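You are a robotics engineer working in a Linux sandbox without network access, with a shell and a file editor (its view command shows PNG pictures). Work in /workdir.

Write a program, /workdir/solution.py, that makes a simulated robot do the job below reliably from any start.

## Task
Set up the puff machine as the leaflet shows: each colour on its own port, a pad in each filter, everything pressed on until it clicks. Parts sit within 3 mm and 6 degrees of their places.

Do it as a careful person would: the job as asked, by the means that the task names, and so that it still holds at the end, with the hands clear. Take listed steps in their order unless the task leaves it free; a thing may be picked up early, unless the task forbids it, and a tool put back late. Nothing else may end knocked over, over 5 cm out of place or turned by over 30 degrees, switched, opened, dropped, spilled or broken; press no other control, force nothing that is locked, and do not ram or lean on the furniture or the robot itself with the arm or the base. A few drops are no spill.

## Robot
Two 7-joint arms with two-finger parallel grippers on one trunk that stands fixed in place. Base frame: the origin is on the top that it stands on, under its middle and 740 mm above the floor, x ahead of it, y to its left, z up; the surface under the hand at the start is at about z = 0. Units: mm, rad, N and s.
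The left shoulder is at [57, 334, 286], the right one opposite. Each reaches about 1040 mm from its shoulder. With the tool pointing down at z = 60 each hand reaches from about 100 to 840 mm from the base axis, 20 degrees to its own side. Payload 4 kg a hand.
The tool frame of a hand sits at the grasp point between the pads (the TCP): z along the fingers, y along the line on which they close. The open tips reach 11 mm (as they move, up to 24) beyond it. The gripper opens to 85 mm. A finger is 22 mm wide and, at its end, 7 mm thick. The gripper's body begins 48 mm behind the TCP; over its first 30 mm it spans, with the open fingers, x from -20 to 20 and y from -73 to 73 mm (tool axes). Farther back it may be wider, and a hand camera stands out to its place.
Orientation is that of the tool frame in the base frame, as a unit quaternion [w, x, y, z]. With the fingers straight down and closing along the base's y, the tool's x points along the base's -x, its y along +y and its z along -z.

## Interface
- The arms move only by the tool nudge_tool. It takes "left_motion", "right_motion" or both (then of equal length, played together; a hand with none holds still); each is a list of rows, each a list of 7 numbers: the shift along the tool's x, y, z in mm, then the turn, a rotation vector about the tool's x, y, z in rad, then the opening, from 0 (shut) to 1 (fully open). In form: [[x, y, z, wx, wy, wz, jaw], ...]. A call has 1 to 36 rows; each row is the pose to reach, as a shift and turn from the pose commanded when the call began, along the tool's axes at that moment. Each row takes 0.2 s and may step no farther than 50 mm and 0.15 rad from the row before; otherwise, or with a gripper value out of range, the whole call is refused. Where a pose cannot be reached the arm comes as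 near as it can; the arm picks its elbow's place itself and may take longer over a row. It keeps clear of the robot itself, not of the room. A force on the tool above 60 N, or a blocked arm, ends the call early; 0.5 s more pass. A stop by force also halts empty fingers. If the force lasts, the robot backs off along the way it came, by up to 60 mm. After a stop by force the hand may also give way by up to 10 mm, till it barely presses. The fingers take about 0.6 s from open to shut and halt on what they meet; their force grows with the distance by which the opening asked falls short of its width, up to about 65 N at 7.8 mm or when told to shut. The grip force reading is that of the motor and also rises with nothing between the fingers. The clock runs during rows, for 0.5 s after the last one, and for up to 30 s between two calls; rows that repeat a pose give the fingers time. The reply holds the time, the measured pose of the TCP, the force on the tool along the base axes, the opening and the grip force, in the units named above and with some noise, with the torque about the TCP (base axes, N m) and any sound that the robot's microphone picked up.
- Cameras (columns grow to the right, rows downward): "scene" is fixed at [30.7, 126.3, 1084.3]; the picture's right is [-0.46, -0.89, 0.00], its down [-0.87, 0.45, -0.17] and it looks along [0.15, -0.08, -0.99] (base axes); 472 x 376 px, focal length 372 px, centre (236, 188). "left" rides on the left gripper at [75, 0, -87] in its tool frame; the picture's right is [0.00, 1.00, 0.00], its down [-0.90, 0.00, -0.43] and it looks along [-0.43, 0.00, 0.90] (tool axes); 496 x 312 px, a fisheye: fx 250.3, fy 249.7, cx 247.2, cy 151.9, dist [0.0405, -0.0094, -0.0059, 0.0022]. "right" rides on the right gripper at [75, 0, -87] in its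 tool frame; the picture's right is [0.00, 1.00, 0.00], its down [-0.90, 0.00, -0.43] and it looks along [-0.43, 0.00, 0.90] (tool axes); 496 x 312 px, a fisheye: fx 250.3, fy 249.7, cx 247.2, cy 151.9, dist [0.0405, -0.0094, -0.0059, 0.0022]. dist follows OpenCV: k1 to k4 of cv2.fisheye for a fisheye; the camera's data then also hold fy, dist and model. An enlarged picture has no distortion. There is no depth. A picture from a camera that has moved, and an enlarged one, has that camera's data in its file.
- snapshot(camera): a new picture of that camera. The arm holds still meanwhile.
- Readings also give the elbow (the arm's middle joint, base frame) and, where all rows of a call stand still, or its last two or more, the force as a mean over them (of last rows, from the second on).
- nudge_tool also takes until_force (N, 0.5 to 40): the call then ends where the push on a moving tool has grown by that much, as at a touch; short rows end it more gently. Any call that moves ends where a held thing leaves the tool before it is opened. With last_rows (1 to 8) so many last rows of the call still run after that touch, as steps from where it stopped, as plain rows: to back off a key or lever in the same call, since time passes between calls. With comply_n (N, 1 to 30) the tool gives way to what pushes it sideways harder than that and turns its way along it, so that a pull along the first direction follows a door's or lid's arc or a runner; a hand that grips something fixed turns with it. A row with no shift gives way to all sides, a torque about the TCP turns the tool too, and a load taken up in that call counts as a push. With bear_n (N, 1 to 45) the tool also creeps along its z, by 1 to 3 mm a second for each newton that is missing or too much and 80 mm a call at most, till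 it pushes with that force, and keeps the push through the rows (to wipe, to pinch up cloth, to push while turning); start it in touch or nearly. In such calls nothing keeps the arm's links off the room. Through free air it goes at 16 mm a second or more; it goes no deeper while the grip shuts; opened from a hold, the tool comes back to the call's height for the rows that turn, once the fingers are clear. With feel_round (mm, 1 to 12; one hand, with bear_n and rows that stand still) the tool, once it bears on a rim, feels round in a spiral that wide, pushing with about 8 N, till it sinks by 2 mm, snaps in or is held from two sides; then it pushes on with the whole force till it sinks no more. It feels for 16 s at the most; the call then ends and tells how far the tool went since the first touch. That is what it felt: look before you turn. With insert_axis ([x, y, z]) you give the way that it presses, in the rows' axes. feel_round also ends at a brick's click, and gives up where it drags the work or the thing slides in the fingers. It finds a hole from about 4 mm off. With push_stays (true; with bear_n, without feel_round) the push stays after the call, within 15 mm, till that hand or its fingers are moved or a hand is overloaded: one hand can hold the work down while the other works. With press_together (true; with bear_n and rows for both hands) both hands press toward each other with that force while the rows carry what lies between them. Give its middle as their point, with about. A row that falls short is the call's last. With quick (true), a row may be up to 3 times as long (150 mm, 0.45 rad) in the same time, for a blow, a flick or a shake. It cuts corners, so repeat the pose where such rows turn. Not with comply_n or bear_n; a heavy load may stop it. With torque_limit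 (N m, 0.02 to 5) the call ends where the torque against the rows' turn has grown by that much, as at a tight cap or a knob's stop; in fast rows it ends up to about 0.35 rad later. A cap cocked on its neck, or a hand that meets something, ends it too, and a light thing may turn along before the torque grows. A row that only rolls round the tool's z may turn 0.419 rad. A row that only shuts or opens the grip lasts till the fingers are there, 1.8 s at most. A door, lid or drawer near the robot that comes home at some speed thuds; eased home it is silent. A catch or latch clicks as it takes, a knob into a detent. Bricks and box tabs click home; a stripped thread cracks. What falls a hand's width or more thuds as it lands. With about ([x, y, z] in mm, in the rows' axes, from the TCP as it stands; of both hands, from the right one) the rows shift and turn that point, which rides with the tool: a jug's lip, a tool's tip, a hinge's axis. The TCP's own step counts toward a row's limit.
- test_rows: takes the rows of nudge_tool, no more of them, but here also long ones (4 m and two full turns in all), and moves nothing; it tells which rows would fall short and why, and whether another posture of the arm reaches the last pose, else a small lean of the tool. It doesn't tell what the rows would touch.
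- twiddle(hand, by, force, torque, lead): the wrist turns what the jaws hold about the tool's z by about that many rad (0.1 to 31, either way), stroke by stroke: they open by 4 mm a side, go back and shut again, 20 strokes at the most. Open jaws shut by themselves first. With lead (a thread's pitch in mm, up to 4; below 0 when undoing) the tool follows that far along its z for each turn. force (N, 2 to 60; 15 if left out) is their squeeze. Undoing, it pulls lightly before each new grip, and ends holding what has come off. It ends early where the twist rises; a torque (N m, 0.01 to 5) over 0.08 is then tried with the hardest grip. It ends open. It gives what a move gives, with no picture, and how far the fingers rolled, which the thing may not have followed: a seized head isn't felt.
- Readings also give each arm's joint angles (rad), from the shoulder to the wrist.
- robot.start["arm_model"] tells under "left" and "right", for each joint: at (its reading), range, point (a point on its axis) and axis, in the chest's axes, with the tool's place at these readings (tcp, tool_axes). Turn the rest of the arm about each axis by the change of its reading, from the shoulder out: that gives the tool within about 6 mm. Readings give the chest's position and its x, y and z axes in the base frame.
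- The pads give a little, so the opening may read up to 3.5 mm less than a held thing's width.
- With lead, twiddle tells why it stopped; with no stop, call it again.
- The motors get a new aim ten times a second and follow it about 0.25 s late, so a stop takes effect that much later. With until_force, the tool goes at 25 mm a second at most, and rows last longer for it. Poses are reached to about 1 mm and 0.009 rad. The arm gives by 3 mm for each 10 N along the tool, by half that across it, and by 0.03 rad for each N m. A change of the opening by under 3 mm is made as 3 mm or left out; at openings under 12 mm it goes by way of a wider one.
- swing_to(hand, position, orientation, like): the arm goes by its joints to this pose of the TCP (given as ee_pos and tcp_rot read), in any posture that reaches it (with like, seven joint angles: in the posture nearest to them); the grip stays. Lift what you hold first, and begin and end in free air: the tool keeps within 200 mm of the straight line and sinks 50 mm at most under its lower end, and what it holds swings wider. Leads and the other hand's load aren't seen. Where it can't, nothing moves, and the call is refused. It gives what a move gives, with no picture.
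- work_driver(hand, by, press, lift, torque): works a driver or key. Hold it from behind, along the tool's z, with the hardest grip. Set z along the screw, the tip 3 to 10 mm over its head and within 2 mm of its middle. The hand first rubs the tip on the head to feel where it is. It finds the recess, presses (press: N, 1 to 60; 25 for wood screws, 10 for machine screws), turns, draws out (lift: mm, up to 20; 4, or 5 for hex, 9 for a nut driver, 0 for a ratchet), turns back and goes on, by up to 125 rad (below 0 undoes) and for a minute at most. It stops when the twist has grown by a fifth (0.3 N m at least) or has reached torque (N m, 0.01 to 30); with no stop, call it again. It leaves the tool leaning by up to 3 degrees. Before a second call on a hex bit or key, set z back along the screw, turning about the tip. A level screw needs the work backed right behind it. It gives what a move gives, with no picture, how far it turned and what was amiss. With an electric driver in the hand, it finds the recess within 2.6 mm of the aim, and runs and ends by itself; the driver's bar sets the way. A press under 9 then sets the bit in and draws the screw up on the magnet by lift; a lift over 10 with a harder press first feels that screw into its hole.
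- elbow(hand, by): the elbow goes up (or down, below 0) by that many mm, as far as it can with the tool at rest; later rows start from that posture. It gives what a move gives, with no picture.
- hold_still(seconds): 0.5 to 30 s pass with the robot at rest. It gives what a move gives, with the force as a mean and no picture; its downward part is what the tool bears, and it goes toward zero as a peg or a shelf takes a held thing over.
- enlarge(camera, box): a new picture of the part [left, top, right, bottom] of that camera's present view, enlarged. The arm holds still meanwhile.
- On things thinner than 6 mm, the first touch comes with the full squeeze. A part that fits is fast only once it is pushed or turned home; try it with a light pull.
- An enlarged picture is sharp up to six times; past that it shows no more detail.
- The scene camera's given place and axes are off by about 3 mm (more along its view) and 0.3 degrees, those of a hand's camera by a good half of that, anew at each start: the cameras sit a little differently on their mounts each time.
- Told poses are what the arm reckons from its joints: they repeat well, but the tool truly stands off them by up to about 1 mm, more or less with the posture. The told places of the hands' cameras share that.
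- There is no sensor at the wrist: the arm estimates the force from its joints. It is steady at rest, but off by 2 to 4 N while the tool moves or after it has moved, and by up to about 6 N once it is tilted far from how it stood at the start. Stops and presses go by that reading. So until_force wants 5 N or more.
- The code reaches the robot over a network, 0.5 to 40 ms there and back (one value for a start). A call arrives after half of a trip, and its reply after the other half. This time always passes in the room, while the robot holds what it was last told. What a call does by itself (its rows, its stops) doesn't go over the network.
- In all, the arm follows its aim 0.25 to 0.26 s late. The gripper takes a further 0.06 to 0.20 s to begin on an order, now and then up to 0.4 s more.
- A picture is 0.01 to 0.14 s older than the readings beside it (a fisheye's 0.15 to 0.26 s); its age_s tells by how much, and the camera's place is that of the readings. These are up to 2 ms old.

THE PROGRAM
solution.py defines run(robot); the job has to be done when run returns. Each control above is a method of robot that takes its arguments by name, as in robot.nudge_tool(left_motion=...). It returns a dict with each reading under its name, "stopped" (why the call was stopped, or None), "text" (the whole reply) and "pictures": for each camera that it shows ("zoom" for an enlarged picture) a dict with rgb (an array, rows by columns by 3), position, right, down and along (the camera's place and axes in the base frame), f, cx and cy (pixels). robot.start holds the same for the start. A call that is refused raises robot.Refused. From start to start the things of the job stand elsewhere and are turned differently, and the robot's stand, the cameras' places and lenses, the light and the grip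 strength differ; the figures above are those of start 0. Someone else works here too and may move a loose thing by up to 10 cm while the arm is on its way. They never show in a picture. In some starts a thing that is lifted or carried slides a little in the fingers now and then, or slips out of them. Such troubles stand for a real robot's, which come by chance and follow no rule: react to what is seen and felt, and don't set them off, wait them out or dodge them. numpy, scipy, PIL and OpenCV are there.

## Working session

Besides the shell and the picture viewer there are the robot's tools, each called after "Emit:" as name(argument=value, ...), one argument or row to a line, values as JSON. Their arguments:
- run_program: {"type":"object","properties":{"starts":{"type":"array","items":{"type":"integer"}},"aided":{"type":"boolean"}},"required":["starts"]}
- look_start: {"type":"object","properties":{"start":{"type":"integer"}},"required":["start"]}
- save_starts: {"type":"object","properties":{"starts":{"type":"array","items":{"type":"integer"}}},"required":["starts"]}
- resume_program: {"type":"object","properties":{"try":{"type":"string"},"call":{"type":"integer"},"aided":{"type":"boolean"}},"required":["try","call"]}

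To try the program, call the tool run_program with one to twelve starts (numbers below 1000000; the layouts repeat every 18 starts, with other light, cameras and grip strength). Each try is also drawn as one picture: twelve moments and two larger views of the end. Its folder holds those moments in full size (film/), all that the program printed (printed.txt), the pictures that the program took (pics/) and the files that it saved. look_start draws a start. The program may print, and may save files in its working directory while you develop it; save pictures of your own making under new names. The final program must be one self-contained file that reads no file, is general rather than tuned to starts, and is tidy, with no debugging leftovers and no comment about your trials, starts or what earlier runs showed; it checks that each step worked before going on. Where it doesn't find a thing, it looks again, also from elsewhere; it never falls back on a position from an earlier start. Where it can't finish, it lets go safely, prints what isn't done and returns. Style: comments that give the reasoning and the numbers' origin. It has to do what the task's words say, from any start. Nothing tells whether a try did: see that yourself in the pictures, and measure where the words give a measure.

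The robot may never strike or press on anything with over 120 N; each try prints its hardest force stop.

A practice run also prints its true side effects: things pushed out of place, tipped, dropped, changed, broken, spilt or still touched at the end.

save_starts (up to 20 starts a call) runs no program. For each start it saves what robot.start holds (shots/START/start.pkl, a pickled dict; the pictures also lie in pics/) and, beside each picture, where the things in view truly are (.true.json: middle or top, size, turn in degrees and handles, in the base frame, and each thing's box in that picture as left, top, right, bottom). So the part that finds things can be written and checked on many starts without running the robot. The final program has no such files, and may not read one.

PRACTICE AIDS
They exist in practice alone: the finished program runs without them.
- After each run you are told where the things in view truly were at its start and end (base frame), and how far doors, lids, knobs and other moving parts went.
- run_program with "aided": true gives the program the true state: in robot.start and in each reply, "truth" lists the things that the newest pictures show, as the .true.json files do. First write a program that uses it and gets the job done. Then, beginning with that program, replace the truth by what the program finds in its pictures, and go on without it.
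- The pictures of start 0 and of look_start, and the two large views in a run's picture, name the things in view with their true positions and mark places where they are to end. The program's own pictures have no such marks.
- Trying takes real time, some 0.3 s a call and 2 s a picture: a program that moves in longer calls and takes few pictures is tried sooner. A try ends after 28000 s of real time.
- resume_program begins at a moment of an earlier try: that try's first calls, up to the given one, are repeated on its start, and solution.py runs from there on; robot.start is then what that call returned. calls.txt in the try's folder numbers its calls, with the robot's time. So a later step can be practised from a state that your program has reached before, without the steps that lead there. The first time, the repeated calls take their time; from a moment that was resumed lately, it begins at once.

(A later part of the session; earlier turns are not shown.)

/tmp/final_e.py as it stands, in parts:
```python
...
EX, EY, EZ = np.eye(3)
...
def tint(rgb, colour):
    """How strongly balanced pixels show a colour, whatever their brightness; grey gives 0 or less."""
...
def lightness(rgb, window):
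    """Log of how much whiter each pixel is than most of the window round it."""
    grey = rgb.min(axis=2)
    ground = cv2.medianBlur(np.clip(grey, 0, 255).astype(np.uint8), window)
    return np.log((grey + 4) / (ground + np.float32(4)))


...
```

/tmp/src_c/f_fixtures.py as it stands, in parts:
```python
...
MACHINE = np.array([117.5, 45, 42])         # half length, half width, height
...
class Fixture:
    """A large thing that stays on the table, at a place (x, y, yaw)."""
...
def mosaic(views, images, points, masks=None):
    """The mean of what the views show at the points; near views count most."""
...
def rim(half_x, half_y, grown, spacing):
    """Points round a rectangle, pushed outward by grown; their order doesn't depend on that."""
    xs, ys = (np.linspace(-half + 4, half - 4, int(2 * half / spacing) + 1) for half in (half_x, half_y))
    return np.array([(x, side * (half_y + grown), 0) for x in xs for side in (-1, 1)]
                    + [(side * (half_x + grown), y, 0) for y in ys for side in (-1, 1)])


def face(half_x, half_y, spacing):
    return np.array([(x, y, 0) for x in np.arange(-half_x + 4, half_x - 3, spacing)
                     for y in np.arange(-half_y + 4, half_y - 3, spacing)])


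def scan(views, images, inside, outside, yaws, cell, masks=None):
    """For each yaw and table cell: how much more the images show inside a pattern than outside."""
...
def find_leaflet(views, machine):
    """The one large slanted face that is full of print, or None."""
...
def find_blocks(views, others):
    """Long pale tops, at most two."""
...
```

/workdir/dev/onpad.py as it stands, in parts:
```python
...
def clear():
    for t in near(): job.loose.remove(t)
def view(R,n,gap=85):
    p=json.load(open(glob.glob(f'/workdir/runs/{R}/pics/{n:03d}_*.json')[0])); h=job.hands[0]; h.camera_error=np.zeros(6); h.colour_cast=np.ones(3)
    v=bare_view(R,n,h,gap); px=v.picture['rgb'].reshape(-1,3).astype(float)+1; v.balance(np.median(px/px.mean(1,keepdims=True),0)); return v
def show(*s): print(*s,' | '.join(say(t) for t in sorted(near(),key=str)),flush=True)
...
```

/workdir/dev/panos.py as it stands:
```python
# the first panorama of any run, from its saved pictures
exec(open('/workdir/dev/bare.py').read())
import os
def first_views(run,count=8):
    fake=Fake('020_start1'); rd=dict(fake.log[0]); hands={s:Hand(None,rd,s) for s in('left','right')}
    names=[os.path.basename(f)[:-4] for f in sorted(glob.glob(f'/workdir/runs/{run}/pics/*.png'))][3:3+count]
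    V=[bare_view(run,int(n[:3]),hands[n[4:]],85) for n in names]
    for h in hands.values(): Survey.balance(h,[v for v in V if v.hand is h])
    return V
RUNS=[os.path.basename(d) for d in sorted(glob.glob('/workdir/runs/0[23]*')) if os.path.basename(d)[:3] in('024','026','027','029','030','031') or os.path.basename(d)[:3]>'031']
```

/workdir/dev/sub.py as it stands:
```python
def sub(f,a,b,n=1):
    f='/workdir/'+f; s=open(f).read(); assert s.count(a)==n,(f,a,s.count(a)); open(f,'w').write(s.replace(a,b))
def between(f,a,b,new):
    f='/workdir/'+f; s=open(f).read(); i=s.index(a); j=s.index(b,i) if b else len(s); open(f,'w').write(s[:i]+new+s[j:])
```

```bash
cd /workdir; cat > /tmp/e.py <<'E'
exec(open('/workdir/dev/sub.py').read())
between('src/f_fixtures.py','def find_machine(views):','def find_leaflet(','''def find_ports(views, machine):
    """The three rings on its top by colour, or None if one of them doesn't show."""
    tops = machine.origin + (np.mgrid[-110:110:1.0, -35:35:1.0, 55:56].reshape(3, 220, 70).T @ machine.axes.T)
    ring = cv2.circle(np.zeros((33, 33), np.float32), (16, 16), 11, 1, 8)
    ports = {}
    # Blurred into the blue round it, each ring still shows at least twice as strongly as this.
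    for colour, least in (("red", 0.15), ("green", 0.06), ("white", 0.2)):
        images = [lightness(view.rgb, 31) if colour == "white" else tint(view.rgb, colour) for view in views]
        shown = cv2.filter2D(mosaic(views, images, tops), -1, ring / ring.sum(), borderType=cv2.BORDER_CONSTANT)
        if shown.max() < least:
            return None
        ports[colour] = tops[np.unravel_index(shown.argmax(), shown.shape)] * (1, 1, 0) + machine.top * EZ
    return ports


def find_machine(views):
    """The slate-blue box and its ports, or None. Other things in the room are blue too, but have no ports."""
    blue = [np.clip(tint(view.rgb, "blue"), 0, 0.2) for view in views]
    yaws, top = np.radians(np.arange(0, 180, 4)), MACHINE[2] * EZ
    scores, grid = scan(views, blue, face(*MACHINE[:2], 5) + top, rim(*MACHINE[:2], 20, 5) + top, yaws, 5)
    for _ in range(12):
        rough, score = best_place(scores, grid, yaws)
        if score < 0.04:
            break
        place, _ = settle_outline(views, blue, rough, lambda grown: rim(*MACHINE[:2], grown, 8) + top, (8, 5, 3), 0.2)
        machine = Fixture("machine", place)
        ports = find_ports(views, machine)
        if ports:
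            return machine, ports
        scores[:, np.linalg.norm(grid[..., :2] - rough[:2], axis=-1) < MACHINE[0]] = 0
    return None


''')
E
python /tmp/e.py; cat > /tmp/p2.py <<'E'
exec(open('/workdir/dev/panos.py').read())
_fp=find_ports; tried=[]
def find_ports(v,m): tried.append(m.place[:2].round()); return _fp(v,m)
_bp=best_place; last=[0]
def best_place(*a): r=_bp(*a); last[0]=r[1]; return r
_so=settle_outline; steps=[]
def settle_outline(*a): r=_so(*a); steps.append((round(last[0],3),round(r[1],2))); return r
for run in RUNS[::-1][int(sys.argv[1])::2]:
    views=first_views(run); tried.clear(); m,ports=find_machine(views); steps.clear()
    l=find_leaflet(views,m); ls=last[0]; steps.clear(); B=find_blocks(views,[m]+[l]*bool(l))
    n=int(run.split('start')[1])
    print(f'{n%18:2d}',n,m.place[:2].round(),l and l.place[:2].round(),f'{ls:.3f}',sorted(b.place[:2].round().tolist() for b in B),steps,tried[:-1] or '',flush=True)
E
(OMP_NUM_THREADS=1 python /tmp/p2.py 0 > /tmp/r0.txt 2>&1 & OMP_NUM_THREADS=1 python /tmp/p2.py 1 > /tmp/r1.txt 2>&1; wait); cat /tmp/r0.txt /tmp/r1.txt | sort -n | tr -d ',' | sed 's/\.0\]/]/g; s/\.0 / /g; s/  */ /g'
```

```text
 0 504 [315. 106.] [540. 224.] 0.067 [[336 391] [410 -130]] [(0.255 0.24) (0.229 0.22)] 
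 0 6012 [315. 102.] [536. 214.] 0.067 [[337 388] [408 -132]] [(0.259 0.26) (0.24 0.25)] 
 0 8010 [316. 100.] [537. 216.] 0.069 [[337 386] [410 -132]] [(0.259 0.24) (0.23 0.25)] 
 1 1009 [268. -48.] [490. -81.] 0.060 [[290 -346] [302 226]] [(0.26 0.22) (0.214 0.2)] [array([ 48. -762.]) array([ 282. -850.])]
 1 6013 [266. -49.] [488. -78.] 0.056 [[291 -345] [300 227]] [(0.265 0.25) (0.215 0.21)] 
 1 7021 [266. -49.] [489. -81.] 0.055 [[291 -346] [298 226]] [(0.262 0.25) (0.221 0.2)] 
 1 7039 [266. -48.] [492. -83.] 0.059 [[290 -348] [299 226]] [(0.259 0.27) (0.218 0.24)] 
 1 8011 [266. -49.] [488. -82.] 0.060 [[290 -344] [299 224]] [(0.261 0.28) (0.213 0.24)] 
 1 9001 [266. -49.] [488. -81.] 0.061 [[289 -345] [298 226]] [(0.262 0.27) (0.209 0.22)] 
 1 9019 [268. -49.] [492. -80.] 0.056 [[290 -347] [302 226]] [(0.259 0.24) (0.218 0.23)] 
 1 9037 [266. -50.] [491. -82.] 0.058 [[291 -345] [299 225]] [(0.261 0.26) (0.212 0.23)] 
 2 2000 [548. 34.] [ 620. -188.] 0.060 [[249 -90] [867 10]] [(0.231 0.16) (0.202 0.15)] 
 2 6014 [546. 35.] [ 618. -186.] 0.061 [[250 -89] [863 11]] [(0.236 0.21) (0.207 0.16)] 
 2 7022 [548. 34.] [ 619. -188.] 0.059 [[250 -90] [862 9]] [(0.234 0.22) (0.2 0.18)] 
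 2 8012 [548. 34.] [ 620. -187.] 0.063 [[250 -90] [870 10]] [(0.237 0.22) (0.202 0.2)] 
 2 9002 [550. 38.] [ 622. -185.] 0.063 [[252 -89] [868 11]] [(0.211 0.2) (0.198 0.16)] 
 3 201 [318. -2.] [564. -40.] 0.056 [[293 303] [348 -318]] [(0.253 0.22) (0.225 0.21)] 
 3 4017 [316. 2.] [564. -39.] 0.053 [[288 302] [347 -318]] [(0.256 0.26) (0.227 0.23)] 
 3 7023 [315. -1.] [565. -40.] 0.056 [[287 300] [347 -320]] [(0.255 0.21) (0.224 0.21)] 
 3 8013 [316. 2.] [565. -38.] 0.060 [[289 302] [350 -318]] [(0.258 0.28) (0.229 0.23)] 
 4 6016 [315. 100.] [556. 81.] 0.065 [[341 367] [465 -61]] [(0.254 0.24) (0.238 0.22)] 
 4 7042 [316. 102.] [560. 82.] 0.063 [[340 370] [466 -61]] [(0.254 0.25) (0.243 0.24)] 
 4 706 [315. 102.] [558. 81.] 0.062 [[341 369] [465 -60]] [(0.251 0.23) (0.238 0.23)] 
 4 8014 [318. 104.] [559. 82.] 0.067 [[342 370] [466 -59]] [(0.255 0.27) (0.239 0.24)] 
 4 9004 [315. 102.] [556. 82.] 0.062 [[338 371] [463 -59]] [(0.255 0.23) (0.239 0.22)] 
 5 1211 [318. 102.] [518. 158.] 0.058 [[286 -220] [328 359]] [(0.256 0.21) (0.222 0.23)] 
 5 4001 [318. 100.] [518. 158.] 0.060 [[287 -220] [328 358]] [(0.252 0.21) (0.221 0.18)] 
 5 5009 [316. 100.] [515. 157.] 0.061 [[287 -219] [326 357]] [(0.26 0.25) (0.22 0.25)] 
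 5 7025 [316. 100.] [520. 159.] 0.065 [[286 -218] [324 358]] [(0.253 0.21) (0.225 0.24)] 
 5 8015 [316. 99.] [516. 156.] 0.061 [[284 -220] [324 356]] [(0.254 0.23) (0.215 0.24)] 
 6 2004 [316. 100.] [482. 178.] 0.061 [[368 390] [424 -152]] [(0.253 0.23) (0.236 0.19)] 
 6 6018 [316. 101.] [480. 178.] 0.063 [[368 391] [424 -150]] [(0.256 0.25) (0.241 0.24)] 
 6 7026 [318. 100.] [484. 178.] 0.058 [[368 390] [426 -151]] [(0.254 0.25) (0.238 0.22)] 
 6 8016 [316. 100.] [480. 176.] 0.067 [[365 387] [424 -150]] [(0.255 0.27) (0.24 0.25)] 
 7 403 [316. -2.] [571. 58.] 0.072 [[428 -145] [464 284]] [(0.259 0.23) (0.23 0.23)] 
 7 6019 [315. 2.] [570. 57.] 0.072 [[426 -144] [464 286]] [(0.261 0.24) (0.229 0.22)] 
 7 8017 [316. 0.] [570. 56.] 0.075 [[426 -146] [466 283]] [(0.265 0.28) (0.24 0.26)] 
 8 2006 [315. -50.] [488. 2.] 0.061 [[253 -305] [344 198]] [(0.259 0.29) (0.22 0.25)] 
 8 3032 [316. -50.] [489. 2.] 0.059 [[252 -306] [345 198]] [(0.259 0.28) (0.219 0.23)] 
 8 3050 [315. -50.] [489. 3.] 0.060 [[252 -304] [344 198]] [(0.261 0.28) (0.219 0.24)] 
 8 7028 [318. -49.] [490. 4.] 0.063 [[253 -305] [348 200]] [(0.26 0.27) (0.224 0.25)] 
 8 8018 [315. -50.] [490. 1.] 0.065 [[252 -307] [346 198]] [(0.26 0.28) (0.233 0.25)] 
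 8 908 [316. -52.] [491. 2.] 0.063 [[254 -304] [348 197]] [(0.255 0.23) (0.221 0.25)] 
 9 2007 [316. -2.] [459. 86.] 0.056 [[309 -299] [380 253]] [(0.261 0.27) (0.219 0.22)] 
 9 7029 [318. 0.] [460. 86.] 0.054 [[310 -296] [382 252]] [(0.263 0.28) (0.223 0.25)] 
 9 8019 [316. 0.] [457. 88.] 0.055 [[308 -296] [380 254]] [(0.259 0.25) (0.219 0.23)] 
10 100 [315. 50.] [547. 101.] 0.067 [[318 -228] [402 242]] [(0.27 0.27) (0.231 0.25)] 
10 6022 [318. 49.] [550. 101.] 0.071 [[320 -228] [407 240]] [(0.269 0.27) (0.214 0.24)] 
10 8020 [315. 49.] [545. 100.] 0.063 [[319 -228] [403 239]] [(0.264 0.23) (0.221 0.24)] 
11 6023 [266. 50.] [496. -88.] 0.063 [[272 325] [380 -216]] [(0.256 0.27) (0.223 0.25)] 
11 605 [268. 50.] [500. -88.] 0.062 [[275 324] [383 -214]] [(0.248 0.2) (0.225 0.21)] 
11 9011 [266. 53.] [496. -88.] 0.064 [[271 325] [380 -216]] [(0.255 0.26) (0.232 0.24)] 
12 1110 [315. 2.] [504. 23.] 0.063 [[274 289] [413 -259]] [(0.26 0.27) (0.233 0.24)] 
12 6024 [316. 2.] [506. 23.] 0.068 [[279 285] [415 -260]] [(0.246 0.22) (0.223 0.2)] 
12 9012 [316. 0.] [505. 24.] 0.062 [[276 286] [414 -257]] [(0.259 0.24) (0.227 0.23)] 
13 2011 [ 316. -198.] [ 504. -144.] 0.059 [[347 -482] [382 51]] [(0.264 0.26) (0.228 0.21)] 
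13 7033 [ 315. -199.] [ 504. -150.] 0.058 [[344 -484] [380 48]] [(0.267 0.26) (0.226 0.21)] 
13 8023 [ 318. -198.] [ 506. -148.] 0.063 [[347 -484] [384 50]] [(0.263 0.23) (0.209 0.17)] 
13 9013 [ 318. -200.] [ 506. -148.] 0.056 [[346 -487] [383 46]] [(0.267 0.27) (0.221 0.21)] [array([ 274. -842.])]
14 302 [315. -48.] [502. -86.] 0.063 [[305 229] [309 -373]] [(0.26 0.27) (0.226 0.23)] 
14 6026 [319. -50.] [507. -88.] 0.061 [[310 228] [311 -372]] [(0.259 0.26) (0.227 0.21)] 
14 9014 [318. -50.] [504. -86.] 0.064 [[309 227] [310 -370]] [(0.262 0.26) (0.241 0.24)] 
15 6027 [315. 2.] [517. 16.] 0.064 [[416 -304] [418 284]] [(0.264 0.26) (0.239 0.25)] 
15 807 [318. 1.] [518. 14.] 0.061 [[418 -304] [421 282]] [(0.262 0.24) (0.232 0.26)] 
15 9015 [315. 0.] [515. 16.] 0.061 [[415 -303] [417 286]] [(0.262 0.24) (0.233 0.25)] 
16 2014 [548. 36.] [ 688. -174.] 0.058 [[326 -136] [874 12]] [(0.228 0.23) (0.161 0.11)] 
16 6028 [548. 36.] [ 690. -174.] 0.062 [[327 -138] [870 12]] [(0.235 0.25) (0.158 0.12)] 
16 7036 [545. 38.] [ 689. -175.] 0.054 [[326 -137] [861 12]] [(0.232 0.23) (0.16 0.11)] 
16 9016 [546. 36.] [ 690. -174.] 0.052 [[328 -138] [869 14]] [(0.231 0.23) (0.16 0.11)] 
17 2015 [316. 99.] [515. 172.] 0.060 [[336 -164] [394 340]] [(0.249 0.21) (0.227 0.22)] 
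17 7037 [315. 99.] [513. 170.] 0.062 [[333 -164] [390 341]] [(0.251 0.26) (0.23 0.26)] 
17 9017 [316. 99.] [515. 170.] 0.061 [[336 -164] [392 338]] [(0.249 0.22) (0.215 0.2)] 
```

```bash
cd /workdir; ls runs | tail -15; cat runs/031_start9001/printed.txt; ls runs/031_start9001/pics | wc -l; wc -l src/*.py
```

```text
030_start8019
030_start8020
030_start8023
031_start9001
031_start9002
031_start9004
031_start9011
031_start9012
031_start9013
031_start9014
031_start9015
031_start9016
031_start9017
031_start9019
031_start9037
Trying again: the fingers shut to 12.7 mm on the red seal.
Trying again: lifting the green seal was stopped: stopped in row 4 (left hand): the held thing left the tool; the commanded pose is now the measured one.
Trying again: the fingers shut to 23.2 mm on the green seal.
Trying again: the left hand was stopped on its way: stopped in row 12 (left hand): the held thing left the tool; the commanded pose is now the measured one.
Trying again: the fingers shut to 12.7 mm on the green seal.
Trying again: the green seal does not sit at its place.
Trying again: the green seal is no longer where it was.
Trying again: no hand has room to take the green seal.
Trying again: no hand has room to take the green seal.
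Trying again: seen from close by, the green seal has no room for the right hand.
Trying again: the fingers shut to 12.5 mm on the green seal.
Trying again: lifting the green seal was stopped: stopped in row 4 (left hand): the held thing left the tool; the commanded pose is now the measured one.
Not done: the seal over the green port.
Not done: the e-cigarette over the green port.
174
    71 src/a_head.py
    91 src/b_shapes.py
   104 src/c_solids.py
   191 src/d_arm.py
    88 src/e_view.py
   216 src/f_fixtures.py
   465 src/g_parts.py
   242 src/h_scene.py
   352 src/i_survey.py
   261 src/j_grips.py
   464 src/k_job.py
  2545 total
```

```bash
cd /workdir; cat src/k_job.py
```

```text
# ---------------------------------------------------------------- taking and leaving parts

TOUCH = 8.0         # N: a touch, clear of the 2 to 4 N by which the force reading is off in motion
FIRMEST = 50.0      # N: over the 45 N that a push fit may take, under the arm's own stop at 60 N


class Handler(Planner):
    """Picks parts up and puts them down."""

    def measure(self, thing, view):
        """Brings the records round a loose part up to date. Returns its own."""
        blockers = Space(view.robot_solids + self.solids([thing]))
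        # In or on its socket a part rests on nothing flat, and hardly shows against its own colour.
        on_stack = any(apart(thing.foot, stack[0].foot) < 12 for stack in self.stacks.values())
        if thing.kind in RODS:      # its height and slope are known better than this one picture tells them
            seen = fit(thing, view, blockers, (4, 2.5, 1.5, 1, 0.8), loose=(3, 3, 0.2), wobble=0.015)
        else:
            seen = fit(thing, view, blockers, (4, 3, 2, 1.3, 0.9, 0.7), loose=(8, 8, 3))
            seen = polish_either_way(seen, view, blockers) if on_stack else self.rested(seen, view, [thing])
        self.loose.remove(thing)
        if seen.quality > (0.35 if on_stack else 0.5):
            self.note(seen)
        self.take_in_all(view, thing.middle, 70)
        for seen in self.loose:
            if str(seen) == str(thing) and apart(seen.middle, thing.middle) < 35:
                return seen
        self.last_seen[str(thing)] = thing.middle
        raise Trouble(f"the {thing} is no longer where it was")

    def go_over(self, stance, height):
        try:
            self.travel(stance.hand, *stance.raised(height))
        except Trouble:
            self.failed_stances.append(stance)
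            raise

    def take(self, thing, stance, port=None):
        """Looks at the part from above its grip, then takes and lifts it. Returns the hand."""
        hand = stance.hand
        for _ in range(3):
            hand.set_opening(stance.opening)
            self.go_over(stance, HOVER)
            thing = self.measure(thing, self.close_up(hand, thing.ends, 50))
            before, stance = stance, self.plan(thing, port, hands=[hand])
            if stance is None:
                raise Trouble(f"seen from close by, the {thing} has no room for the {hand.side} hand")
            if (np.linalg.norm(stance.position - before.position) < 15
                    and Rotation.from_matrix(before.axes.T @ stance.axes).magnitude() < 0.3):
                break
        else:       # its tilt reads a little differently from each side; any of these grips will do
            self.go_over(stance, HOVER)
        hold = hand.hold = stance.hold
        hand.opening = stance.opening
        hand.go(*stance.raised(HOVER - 5))
        # The second, short move takes out the first one's error.
        if hand.go(*stance.raised(8), until_force=TOUCH + 2) or hand.go(*stance.raised(0), until_force=TOUCH + 2):
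            self.failed_stances.append(stance)
            raise Trouble(f"the fingers met something on their way to the {thing}")
        hand.set_opening(hold.opening)
        if not hand.filled:
            gap = hand.gap
            hand.set_opening(stance.opening)
            self.failed_stances.append(stance)
            raise Trouble(f"the fingers shut to {gap:.1f} mm on the {thing}")
        # The pads centre and square it; for the rest it stays as it lay.
        part = thing.in_tool(*hand.pose)
        part = part.turned(part.axis * (1, 0, 1) + hold.part.axis * (0, 9, 0))
        part.foot[1] -= part.middle[1]
        hand.load = part
        self.loose.remove(thing)
        stopped = hand.shift(25 * EZ, stride=8) or hand.shift((HOVER - 25) * EZ, stride=25)
        if stopped:
            raise Trouble(f"lifting the {thing} was stopped: {stopped}")
        return hand

    def stance_for_load(self, hand, place, without=()):
        hold = dataclasses.replace(hand.hold, part=hand.load)
        return self.stance(self.obstacles(hand, without), hand, hold, place, inertia=0.25)

    @staticmethod
    def measure_load(hand, view, doubted):
        """Where the held part sits in the fingers; it may have slid, or turned about their closing line.

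        The fingers hide much of it, and squash a seal out of shape. So, unless its place is doubted
        already, a large slide is only believed on clear evidence.
        """
        position, axes = hand.pose
        held, blockers = hand.load.carried(position, axes), Space(view.robot_solids)
        anchor = float(np.clip((position + (tip_reach(hand.gap) - 10) * axes[:, 2] - held.foot) @ held.axis,
                               *GRIPS[held.kind].wall))
        between_pads = {"anchor": anchor, "square_to": axes[:, 1],
                        "loose_axes": np.column_stack([np.cross(axes[:, 1], held.axis), axes[:, 1], held.axis])}

        def match(thing):
            """Its sides along the pads look the same however it slid, so only the other edges count."""
            _, across, shift, sure, _ = find_edges(thing, view, 0.8, blockers)
            weight = 1 - (across @ axes[:, 1]) ** 2
            return (weight * sure * (np.abs(shift) < 0.45)).sum() / (weight.sum() + 4)

        best = fit(held, view, blockers, (2, 1.3, 0.9, 0.7), loose=(1, 1, 1.5), wobble=0.03, **between_pads)
        if match(best) < (0.75 if doubted else 0.5 * (held.kind != "seal")):
            starts = [held.put(held.at(anchor) - slide * EZ - anchor * axis, axis) for slide in (0, 4, 8, 12, -4)
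                      for axis in turn(np.outer((0, 0.07, -0.07, 0.2, -0.2, 0.4, -0.4), axes[:, 1])) @ held.axis]
            other = max((fit(start, view, blockers, loose=(2, 1, 4), wobble=0.1, **between_pads)
                         for start in starts), key=match)
            if match(other) > (match(best) + 0.1 if doubted else 0.75):
                best = other
        if best.quality > 0.3:
            hand.load = best.in_tool(position, axes)
        elif doubted or not hand.filled:
            raise Trouble(f"the {hand.load} does not show in the fingers")

    @staticmethod
    def ease_off(hand, rest):
        """Takes a push off; the arm gives 0.35 mm a newton. rest is the unloaded force reading."""
        push = (hand.reading("force") - rest)[2]
        if push > 4:
            hand.shift(0.35 * (push - 2) * EZ)

    def let_go(self, hand, rest, opening):
        """Opens and withdraws; returns the part where it was left."""
        self.ease_off(hand, rest)       # or the hand would spring on
        part = hand.load.carried(*hand.pose)
        hand.set_opening(opening)
        hand.load = None
        hand.shift(HOVER * EZ, stride=20)
        return part

    def set_down(self, hand):
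        """Puts the held part on a bare spot, if it can so that it may be fitted from there."""
        part, options = hand.load, []
        port = next((port for kind, port in self.undone() if str(self.seat(kind, port)) == str(part)), None)
        # If it sits deep in the fingers, they would reach the table first; it is let go just over that.
        for spots, drop in ((3, 0), (3, 3), (8, 6)):
            for penalty, place in self.parking_places(part, spots, 8):
                stance = self.stance_for_load(hand, place.put(place.foot + drop * EZ, place.axis))
                if stance:
                    options.append((stance.cost + penalty, stance, place))
            if options:
                break
        else:
            raise Trouble(f"there is nowhere to put the {part} down")
        options.sort(key=lambda option: option[0])

        def cost_with_fitting(option):
            taking = port and self.plan(option[2], port)
            return option[0] + (taking.cost if taking else 50)

        stance = min(options[:12], key=cost_with_fitting)[1]
        self.go_over(stance, HOVER)
        hand.follow([stance.raised(25)], stride=25)
        rest = hand.reading("force")
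        hand.go(*stance.raised(-1.5), until_force=TOUCH)
        part = self.let_go(hand, rest, stance.opening)
        if part.kind in RODS:       # it falls flat about its foot
            part = part.put(np.r_[part.foot[:2], part.shape.radius], part.axis * (1, 1, 0))
        self.note(part)

    def make_room(self, thing, port):
        """Moves the part itself, or a loose neighbour that is in the way, to a bare spot; else pushes it."""
        options = []
        for other in self.loose:
            stance = self.plan(other) if apart(other.middle, thing.middle) < 110 else None
            if stance and other is thing:
                options.append((stance.cost, other, stance))
            elif stance:
                # A neighbour may be only one of several in the way; a tall one is best left in its block.
                then = self.plan(thing, port, [other]) or self.plan(thing, None, [other])
                options.append((stance.cost + (then.cost if then else 40) + 15 * self.in_block(other), other, stance))
        cost, other, stance = min(options, key=lambda option: option[0], default=(np.inf, None, None))
        push = self.plan_push(thing) if cost > 25 else None
        if push:
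            self.push(thing, *push)
        elif stance:
            self.set_down(self.take(other, stance))
        else:       # a look from another side may show more room
            eyes = [position + axes @ CAMERA for position, axes in (hand.pose for hand in self.hands)]
            self.measure(thing, self.close_up(self.approach(thing.middle, 230, eyes), thing.ends, 50))
            raise Trouble(f"no hand has room to take the {thing}")

    def push(self, thing, stance, way):
        """Pushes a part away from the wall that keeps the fingers off it, and looks where it got to."""
        hand = stance.hand
        hand.set_opening(FULL_GAP / 2)
        self.go_over(stance, HOVER)
        seen = self.measure(thing, self.close_up(hand, thing.ends, 50))
        if apart(seen.middle, thing.middle) > 4:
            raise Trouble(f"the {thing} lies elsewhere than it seemed to")
        hand.set_opening(0)
        down = not any(hand.go(*stance.raised(height), until_force=TOUCH) for height in (8, 0))
        if not down or hand.shift(way, until_force=TOUCH):      # it met what isn't mapped, such as the cord
            position, axes = hand.pose
            self.failed_pushes.append(position + tip_reach(0) * axes[:, 2])
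        gone = (hand.pose[0] - stance.position) * (1, 1, 0)
        hand.shift(-4 * down * unit(way))
        hand.shift(stance.raised(HOVER)[0] - stance.position, stride=20)
        self.loose.remove(seen)
        self.search(thing.kind, thing.colour, thing.middle + gone)

    def recover(self):
        """After trouble: the hands go up out of the way and are emptied."""
        for hand in self.hands:
            if hand.load and not hand.filled:
                self.last_seen[str(hand.load)] = hand.load.carried(*hand.pose).middle
                hand.load = None
            if hand.pose[0][2] < 150:
                hand.shift(60 * EZ, stride=15)
            if hand.load:
                self.set_down(hand)


# ---------------------------------------------------------------- fitting parts

class Job(Handler):
    """Fits the parts one by one."""

    def aim(self, hand, port, doubted):
        """Brings the held part over its socket and measures both in one picture, so that the
        camera's and the arm's errors drop out. Returns the stance that seats it."""
        kind, stack = hand.load.kind, self.stacks[port]
        seat, sockets = self.seat(kind, port), [thing for thing in stack if thing.kind != "pad"]
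        # A seal hardly shows against its cover, so the cover is placed first.
        sockets = sockets[-2:] if kind == "e-cigarette" else sockets[-1:]
        height = HOVER if seat.shape.radius > 15 else GRIPS[kind].entry + 28
        stance = self.stance_for_load(hand, seat, stack)
        for _ in range(3):
            if stance is None:
                break
            self.go_over(stance, height)
            shown = [hand.load.carried(*hand.pose), *sockets]
            view = self.close_up(hand, np.vstack([np.vstack(thing.hulls(thing.shape.drums)) for thing in shown]), 8)
            self.measure_load(hand, view, doubted)
            position, axes = hand.pose
            held, offset = hand.load.carried(position, axes), np.zeros(3)
            for socket in sockets:
                blockers = Space(view.robot_solids + self.solids([socket]) + held.solids())
                seen = fit(socket.put(socket.foot + offset, EZ), view, blockers, loose=(1, 1, 0.6), wobble=0.01)
                if seen.quality > 0.35:
                    offset = (seen.at(seen.shape.length) - socket.foot) * (1, 1, 0)
            seat.foot[:2] = stack[0].foot[:2] + offset[:2]
            if kind == "cover" and colour_share(stack[-1], view, Space(view.robot_solids + held.solids())) < 0.4:
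                self.last_seen["pad"] = stack.pop().middle
                raise Trouble(f"the pad is no longer in the {port} cup")
            axes = shortest_turn(held.axis, EZ) @ axes
            stance = dataclasses.replace(stance, position=seat.foot - axes @ hand.load.foot, axes=axes)
            angles, cost = hand.joints(stance.position, axes)
            if cost + self.crowding(self.obstacles(hand, stack), hand, angles, hand.gap) == np.inf:
                stance = self.stance_for_load(hand, seat, stack)
            elif held.tilt < 0.07 and apart(held.foot, seat.foot) < 6:
                return stance
        raise Trouble(f"the {hand.load} can't be fitted as it sits in the fingers")

    @staticmethod
    def press(hand, rest, deepest, steer, firmest=FIRMEST):
        """Pushes down in small steps till it has snapped and bears on the socket's bottom.

        Under load the arm wanders outward by 0.1 mm a newton. A socket that holds the hand is
        yielded to; a part that would cock instead needs the hand steered back onto its line.
        """
        line = hand.pose[0]
        while hand.pose[0][2] > deepest:
            force = hand.reading("force") - rest
            # The arm gives 0.15 mm a newton across the tool; two thirds of that per step don't overshoot.
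            aside = 0.1 * np.sign(force) * np.maximum(np.abs(force) - 2.5, 0) + steer * (line - hand.pose[0])
            step = np.clip(aside, -1.2, 1.2) * (1, 1, 0) - 2 * EZ
            # The click comes up to 2 mm short of the bottom, and the rest of the way still drags.
            if force[2] > (1.5 * TOUCH if hand.snapped else firmest) or hand.shift(step):
                break

    def insert(self, hand, port):
        """Sets the held part into its socket and, if the grip allows, presses it home."""
        kind = hand.load.kind
        entry = GRIPS[kind].entry
        for attempt in range(3):
            stance = self.aim(hand, port, doubted=attempt > 0)
            home = stance.position[2]
            hand.follow([stance.raised(entry + 25)], stride=25)
            if hand.go(*stance.raised(entry + 5), until_force=TOUCH + 2):
                self.suspects.add(port)
                raise Trouble(f"the {hand.load} met something over its socket")
            rest, hand.snapped = hand.reading("force"), False
            hand.go(*stance.raised(-1.5), until_force=TOUCH)
            # The chamfers take up the first 2 mm. A light push lets them centre the part; feeling
            # round drags the stack askew, so it is kept for a part that truly stands on the rim.
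            touch, rim = hand.pose[0][2], home + entry - 2.2
            if touch > rim and kind != "pad":
                self.press(hand, rest, min(rim, touch - 1.5), steer=0, firmest=1.5 * TOUCH)
            if hand.pose[0][2] > max(rim, touch - 1.5) and (attempt > 0 or kind == "pad"):
                hand.follow([hand.pose], bear_n=TOUCH + 2, feel_round=4, insert_axis=(-EZ @ hand.pose[1]).tolist())
            inside = hand.snapped or hand.pose[0][2] <= max(rim, touch - 1.5)
            # A pad only lies in its cup, and a seal would turn in its slanted grip.
            if inside and kind not in ("pad", "seal"):
                self.press(hand, rest, home - 4, steer=0.8 * (kind in RODS))
            if hand.snapped and kind in RODS:
                # Each joint has some 3 degrees of play, so the stack is set upright by its top.
                self.ease_off(hand, rest)
                askew = hand.load.carried(*hand.pose).middle - self.stacks[port][0].foot - hand.bias
                hand.shift(np.clip(-askew, -4, 4) * (1, 1, 0), stride=1.5)
            # A loose e-cigarette wouldn't stand.
            if hand.snapped or (inside and kind != "e-cigarette"):
                self.let_go(hand, rest, stance.opening)
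                return
            hand.shift(30 * EZ, stride=10)
        self.suspects.add(port)
        raise Trouble(f"the {hand.load} does not go into its socket")

    def press_on_top(self, kind, port):
        """Presses a part that stands in its socket home with the flat of the shut fingertips."""
        seat, entry = self.seat(kind, port), GRIPS[kind].entry
        top = seat.shape.outline[-1, 1] if kind == "cup" else seat.shape.length
        hold = Hold(seat.put((tip_reach(0) + top) * EZ, -EZ), 0, 0, 0)
        stances = [self.stance(self.obstacles(hand, self.stacks[port]), hand, hold, seat, inertia=0.25)
                   for hand in self.hands]
        stance = min(filter(None, stances), key=lambda stance: stance.cost, default=None)
        if stance is None:
            raise Trouble(f"no hand gets straight over the {seat}")
        hand = stance.hand
        hand.set_opening(0)
        self.stacks[port].append(seat.put(seat.foot + entry * EZ, EZ))
        try:
            self.travel(hand, *stance.raised(entry + 30))
        finally:
            self.stacks[port].pop()
        hand.go(*stance.raised(entry + 5))
        rest, hand.snapped = hand.reading("force"), False
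        hand.go(*stance.raised(-1.5), until_force=TOUCH)
        self.press(hand, rest, stance.position[2] - 4, steer=1.0)
        hand.shift((0.35 * FIRMEST + 50) * EZ, stride=15)
        hand.set_opening(FULL_GAP / 2)
        return hand

    def inspect(self, hand, kind, port):
        """Looks whether the part sits at its place; if not, it counts as loose again."""
        seat = self.seat(kind, port)
        view = self.close_up(hand, np.vstack(seat.hulls(seat.shape.drums)), 25)
        blockers = Space(view.robot_solids + self.solids())
        seen = fit(seat, view, blockers, loose=(3, 3, 3), wobble=0.1)
        if hand.snapped and seen.quality > 0.2:     # the click tells its place better than a picture
            return
        seen = polish_either_way(seen, view, blockers)
        # Tighter than the task's 3 mm and 6 degrees by what the picture may be off.
        if seen.quality > 0.35 and np.linalg.norm(seen.foot - seat.foot) < 2.7 and seen.tilt < 0.08:
            return
        if seen.quality > 0.35:
            self.note(seen)
        self.last_seen[str(seat)] = seat.middle
        self.suspects.add(port)
        raise Trouble(f"the {seat} does not sit at its place")

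    def attempt(self, kind, port):
        """One go at a step: fits the part, or makes room for taking it."""
        seat = self.seat(kind, port)
        if port in self.suspects:
            self.suspects.remove(port)
            self.look_at_stack(port)
            return
        for thing in self.loose:
            if str(thing) != str(seat) and Space(seat.solids()).distance(skin(thing.solids(), 5), 5).min() < 2:
                self.make_room(thing, None)
                return
        if not any(str(thing) == str(seat) for thing in self.loose):
            self.search(kind, seat.colour, self.last_seen.pop(str(seat), None))
        plans = [(thing, self.plan(thing, port)) for thing in self.loose if str(thing) == str(seat)]
        if not plans:
            raise Lost(f"the {seat} is not to be seen")
        thing, stance = min(plans, key=lambda pair: pair[1].cost if pair[1] else np.inf)
        if stance is None:
            self.make_room(thing, port)
            return
        hand = self.take(thing, stance, port)
        self.insert(hand, port)
        if kind != "pad" and not hand.snapped:
            hand = self.press_on_top(kind, port)
        self.inspect(hand, kind, port)
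        self.stacks[port].append(seat)

    def awkward(self, step):
        """The loose parts that will be hard to fit from where they lie, with what that would cost:
        the one for this step, and those near the ports once the stacks have grown."""
        found, stacks = [], self.stacks
        self.stacks = {port: list(stack) for port, stack in stacks.items()}
        for kind, port in [step] + [later for later in self.undone() if later != step]:
            seat = self.seat(kind, port)
            for thing in self.loose:
                if str(thing) == str(seat) and ((kind, port) == step or any(
                        len(self.stacks[each]) > len(stack) and apart(stack[0].foot, thing.middle) < 170
                        for each, stack in stacks.items())):
                    stance = self.plan(thing, port, () if (kind, port) == step else self.loose)
                    found.append((thing, stance.cost if stance else np.inf))
            self.stacks[port].append(seat)
        self.stacks = stacks
        return [(thing, cost) for thing, cost in found if cost > 11 and not self.in_block(thing)]

    def clear_away(self, step, moved):
        """Moves such a part to a bare spot if that is easier, twice at most. Tells whether it did."""
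        for thing, cost_later in self.awkward(step):
            stance = self.plan(thing) if moved.count(str(thing)) < 2 else None
            if stance and stance.cost < cost_later - 4:
                moved.append(str(thing))
                self.set_down(self.take(thing, stance))
                return True
        return False

    def assemble(self):
        """Goes through the steps in their order; a port is left as it is once a step on it won't work."""
        patience, troubled, moved = dict.fromkeys(STEPS, 14), False, []
        while True:
            given_up = {port for kind, port in self.undone() if patience[kind, port] <= 0}
            steps = [(kind, port) for kind, port in self.undone() if port not in given_up]
            if not steps:
                return
            patience[steps[0]] -= 1
            try:
                if troubled:
                    self.recover()
                troubled = False
                if not self.clear_away(steps[0], moved):
                    self.attempt(*steps[0])
            except FAULTS as trouble:
                print(f"Trying again: {trouble}.")
                patience[steps[0]] -= 4 * isinstance(trouble, Lost)
                troubled = True

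    def review(self):
        """A last look from well above, where the hand is also clear: are the stacks still straight?"""
        tops = [stack[-1] for stack in self.stacks.values()]
        ends = np.vstack([top.ends for top in tops])
        # From the machine's side, so that the stacks don't hide each other.
        along_row = ends.mean(axis=0) + 300 * EZ + np.outer((-140, 140), self.fixtures[0].axes[:, 0])
        view = self.close_up(self.approach(ends.mean(axis=0), 400, along_row), ends, 30)
        for top in tops:
            seen = fit(top, view, Space(view.robot_solids + self.solids([top])), loose=(3, 3, 0.5), wobble=0.1)
            if seen.quality < 0.3 or seen.tilt > np.radians(6):
                print(f"Not sure that the {top} still sits straight.")

    def finish(self):
        """Leaves the hands empty and clear, and tells what isn't done."""
        for action in [self.recover] + [self.review] * bool(self.stacks):
            try:
                action()
            except FAULTS as trouble:
                print(f"At the end {trouble}.")
        for hand in self.hands:
            if hand.load:       # no bare spot could be got to, so it is lowered where it is
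                rest = hand.reading("force")
                hand.shift(-hand.pose[0][2] * EZ, until_force=TOUCH)
                self.let_go(hand, rest, hand.gap + 12)
        for kind, port in self.undone():
            print(f"Not done: the {kind} over the {port} port.")


def run(robot):
    job = Job(robot)
    for _ in range(3):
        try:
            job.survey()
        except FAULTS as trouble:
            print(f"Looking round again: {trouble}.")
        else:
            job.assemble()
            break
    job.finish()
```

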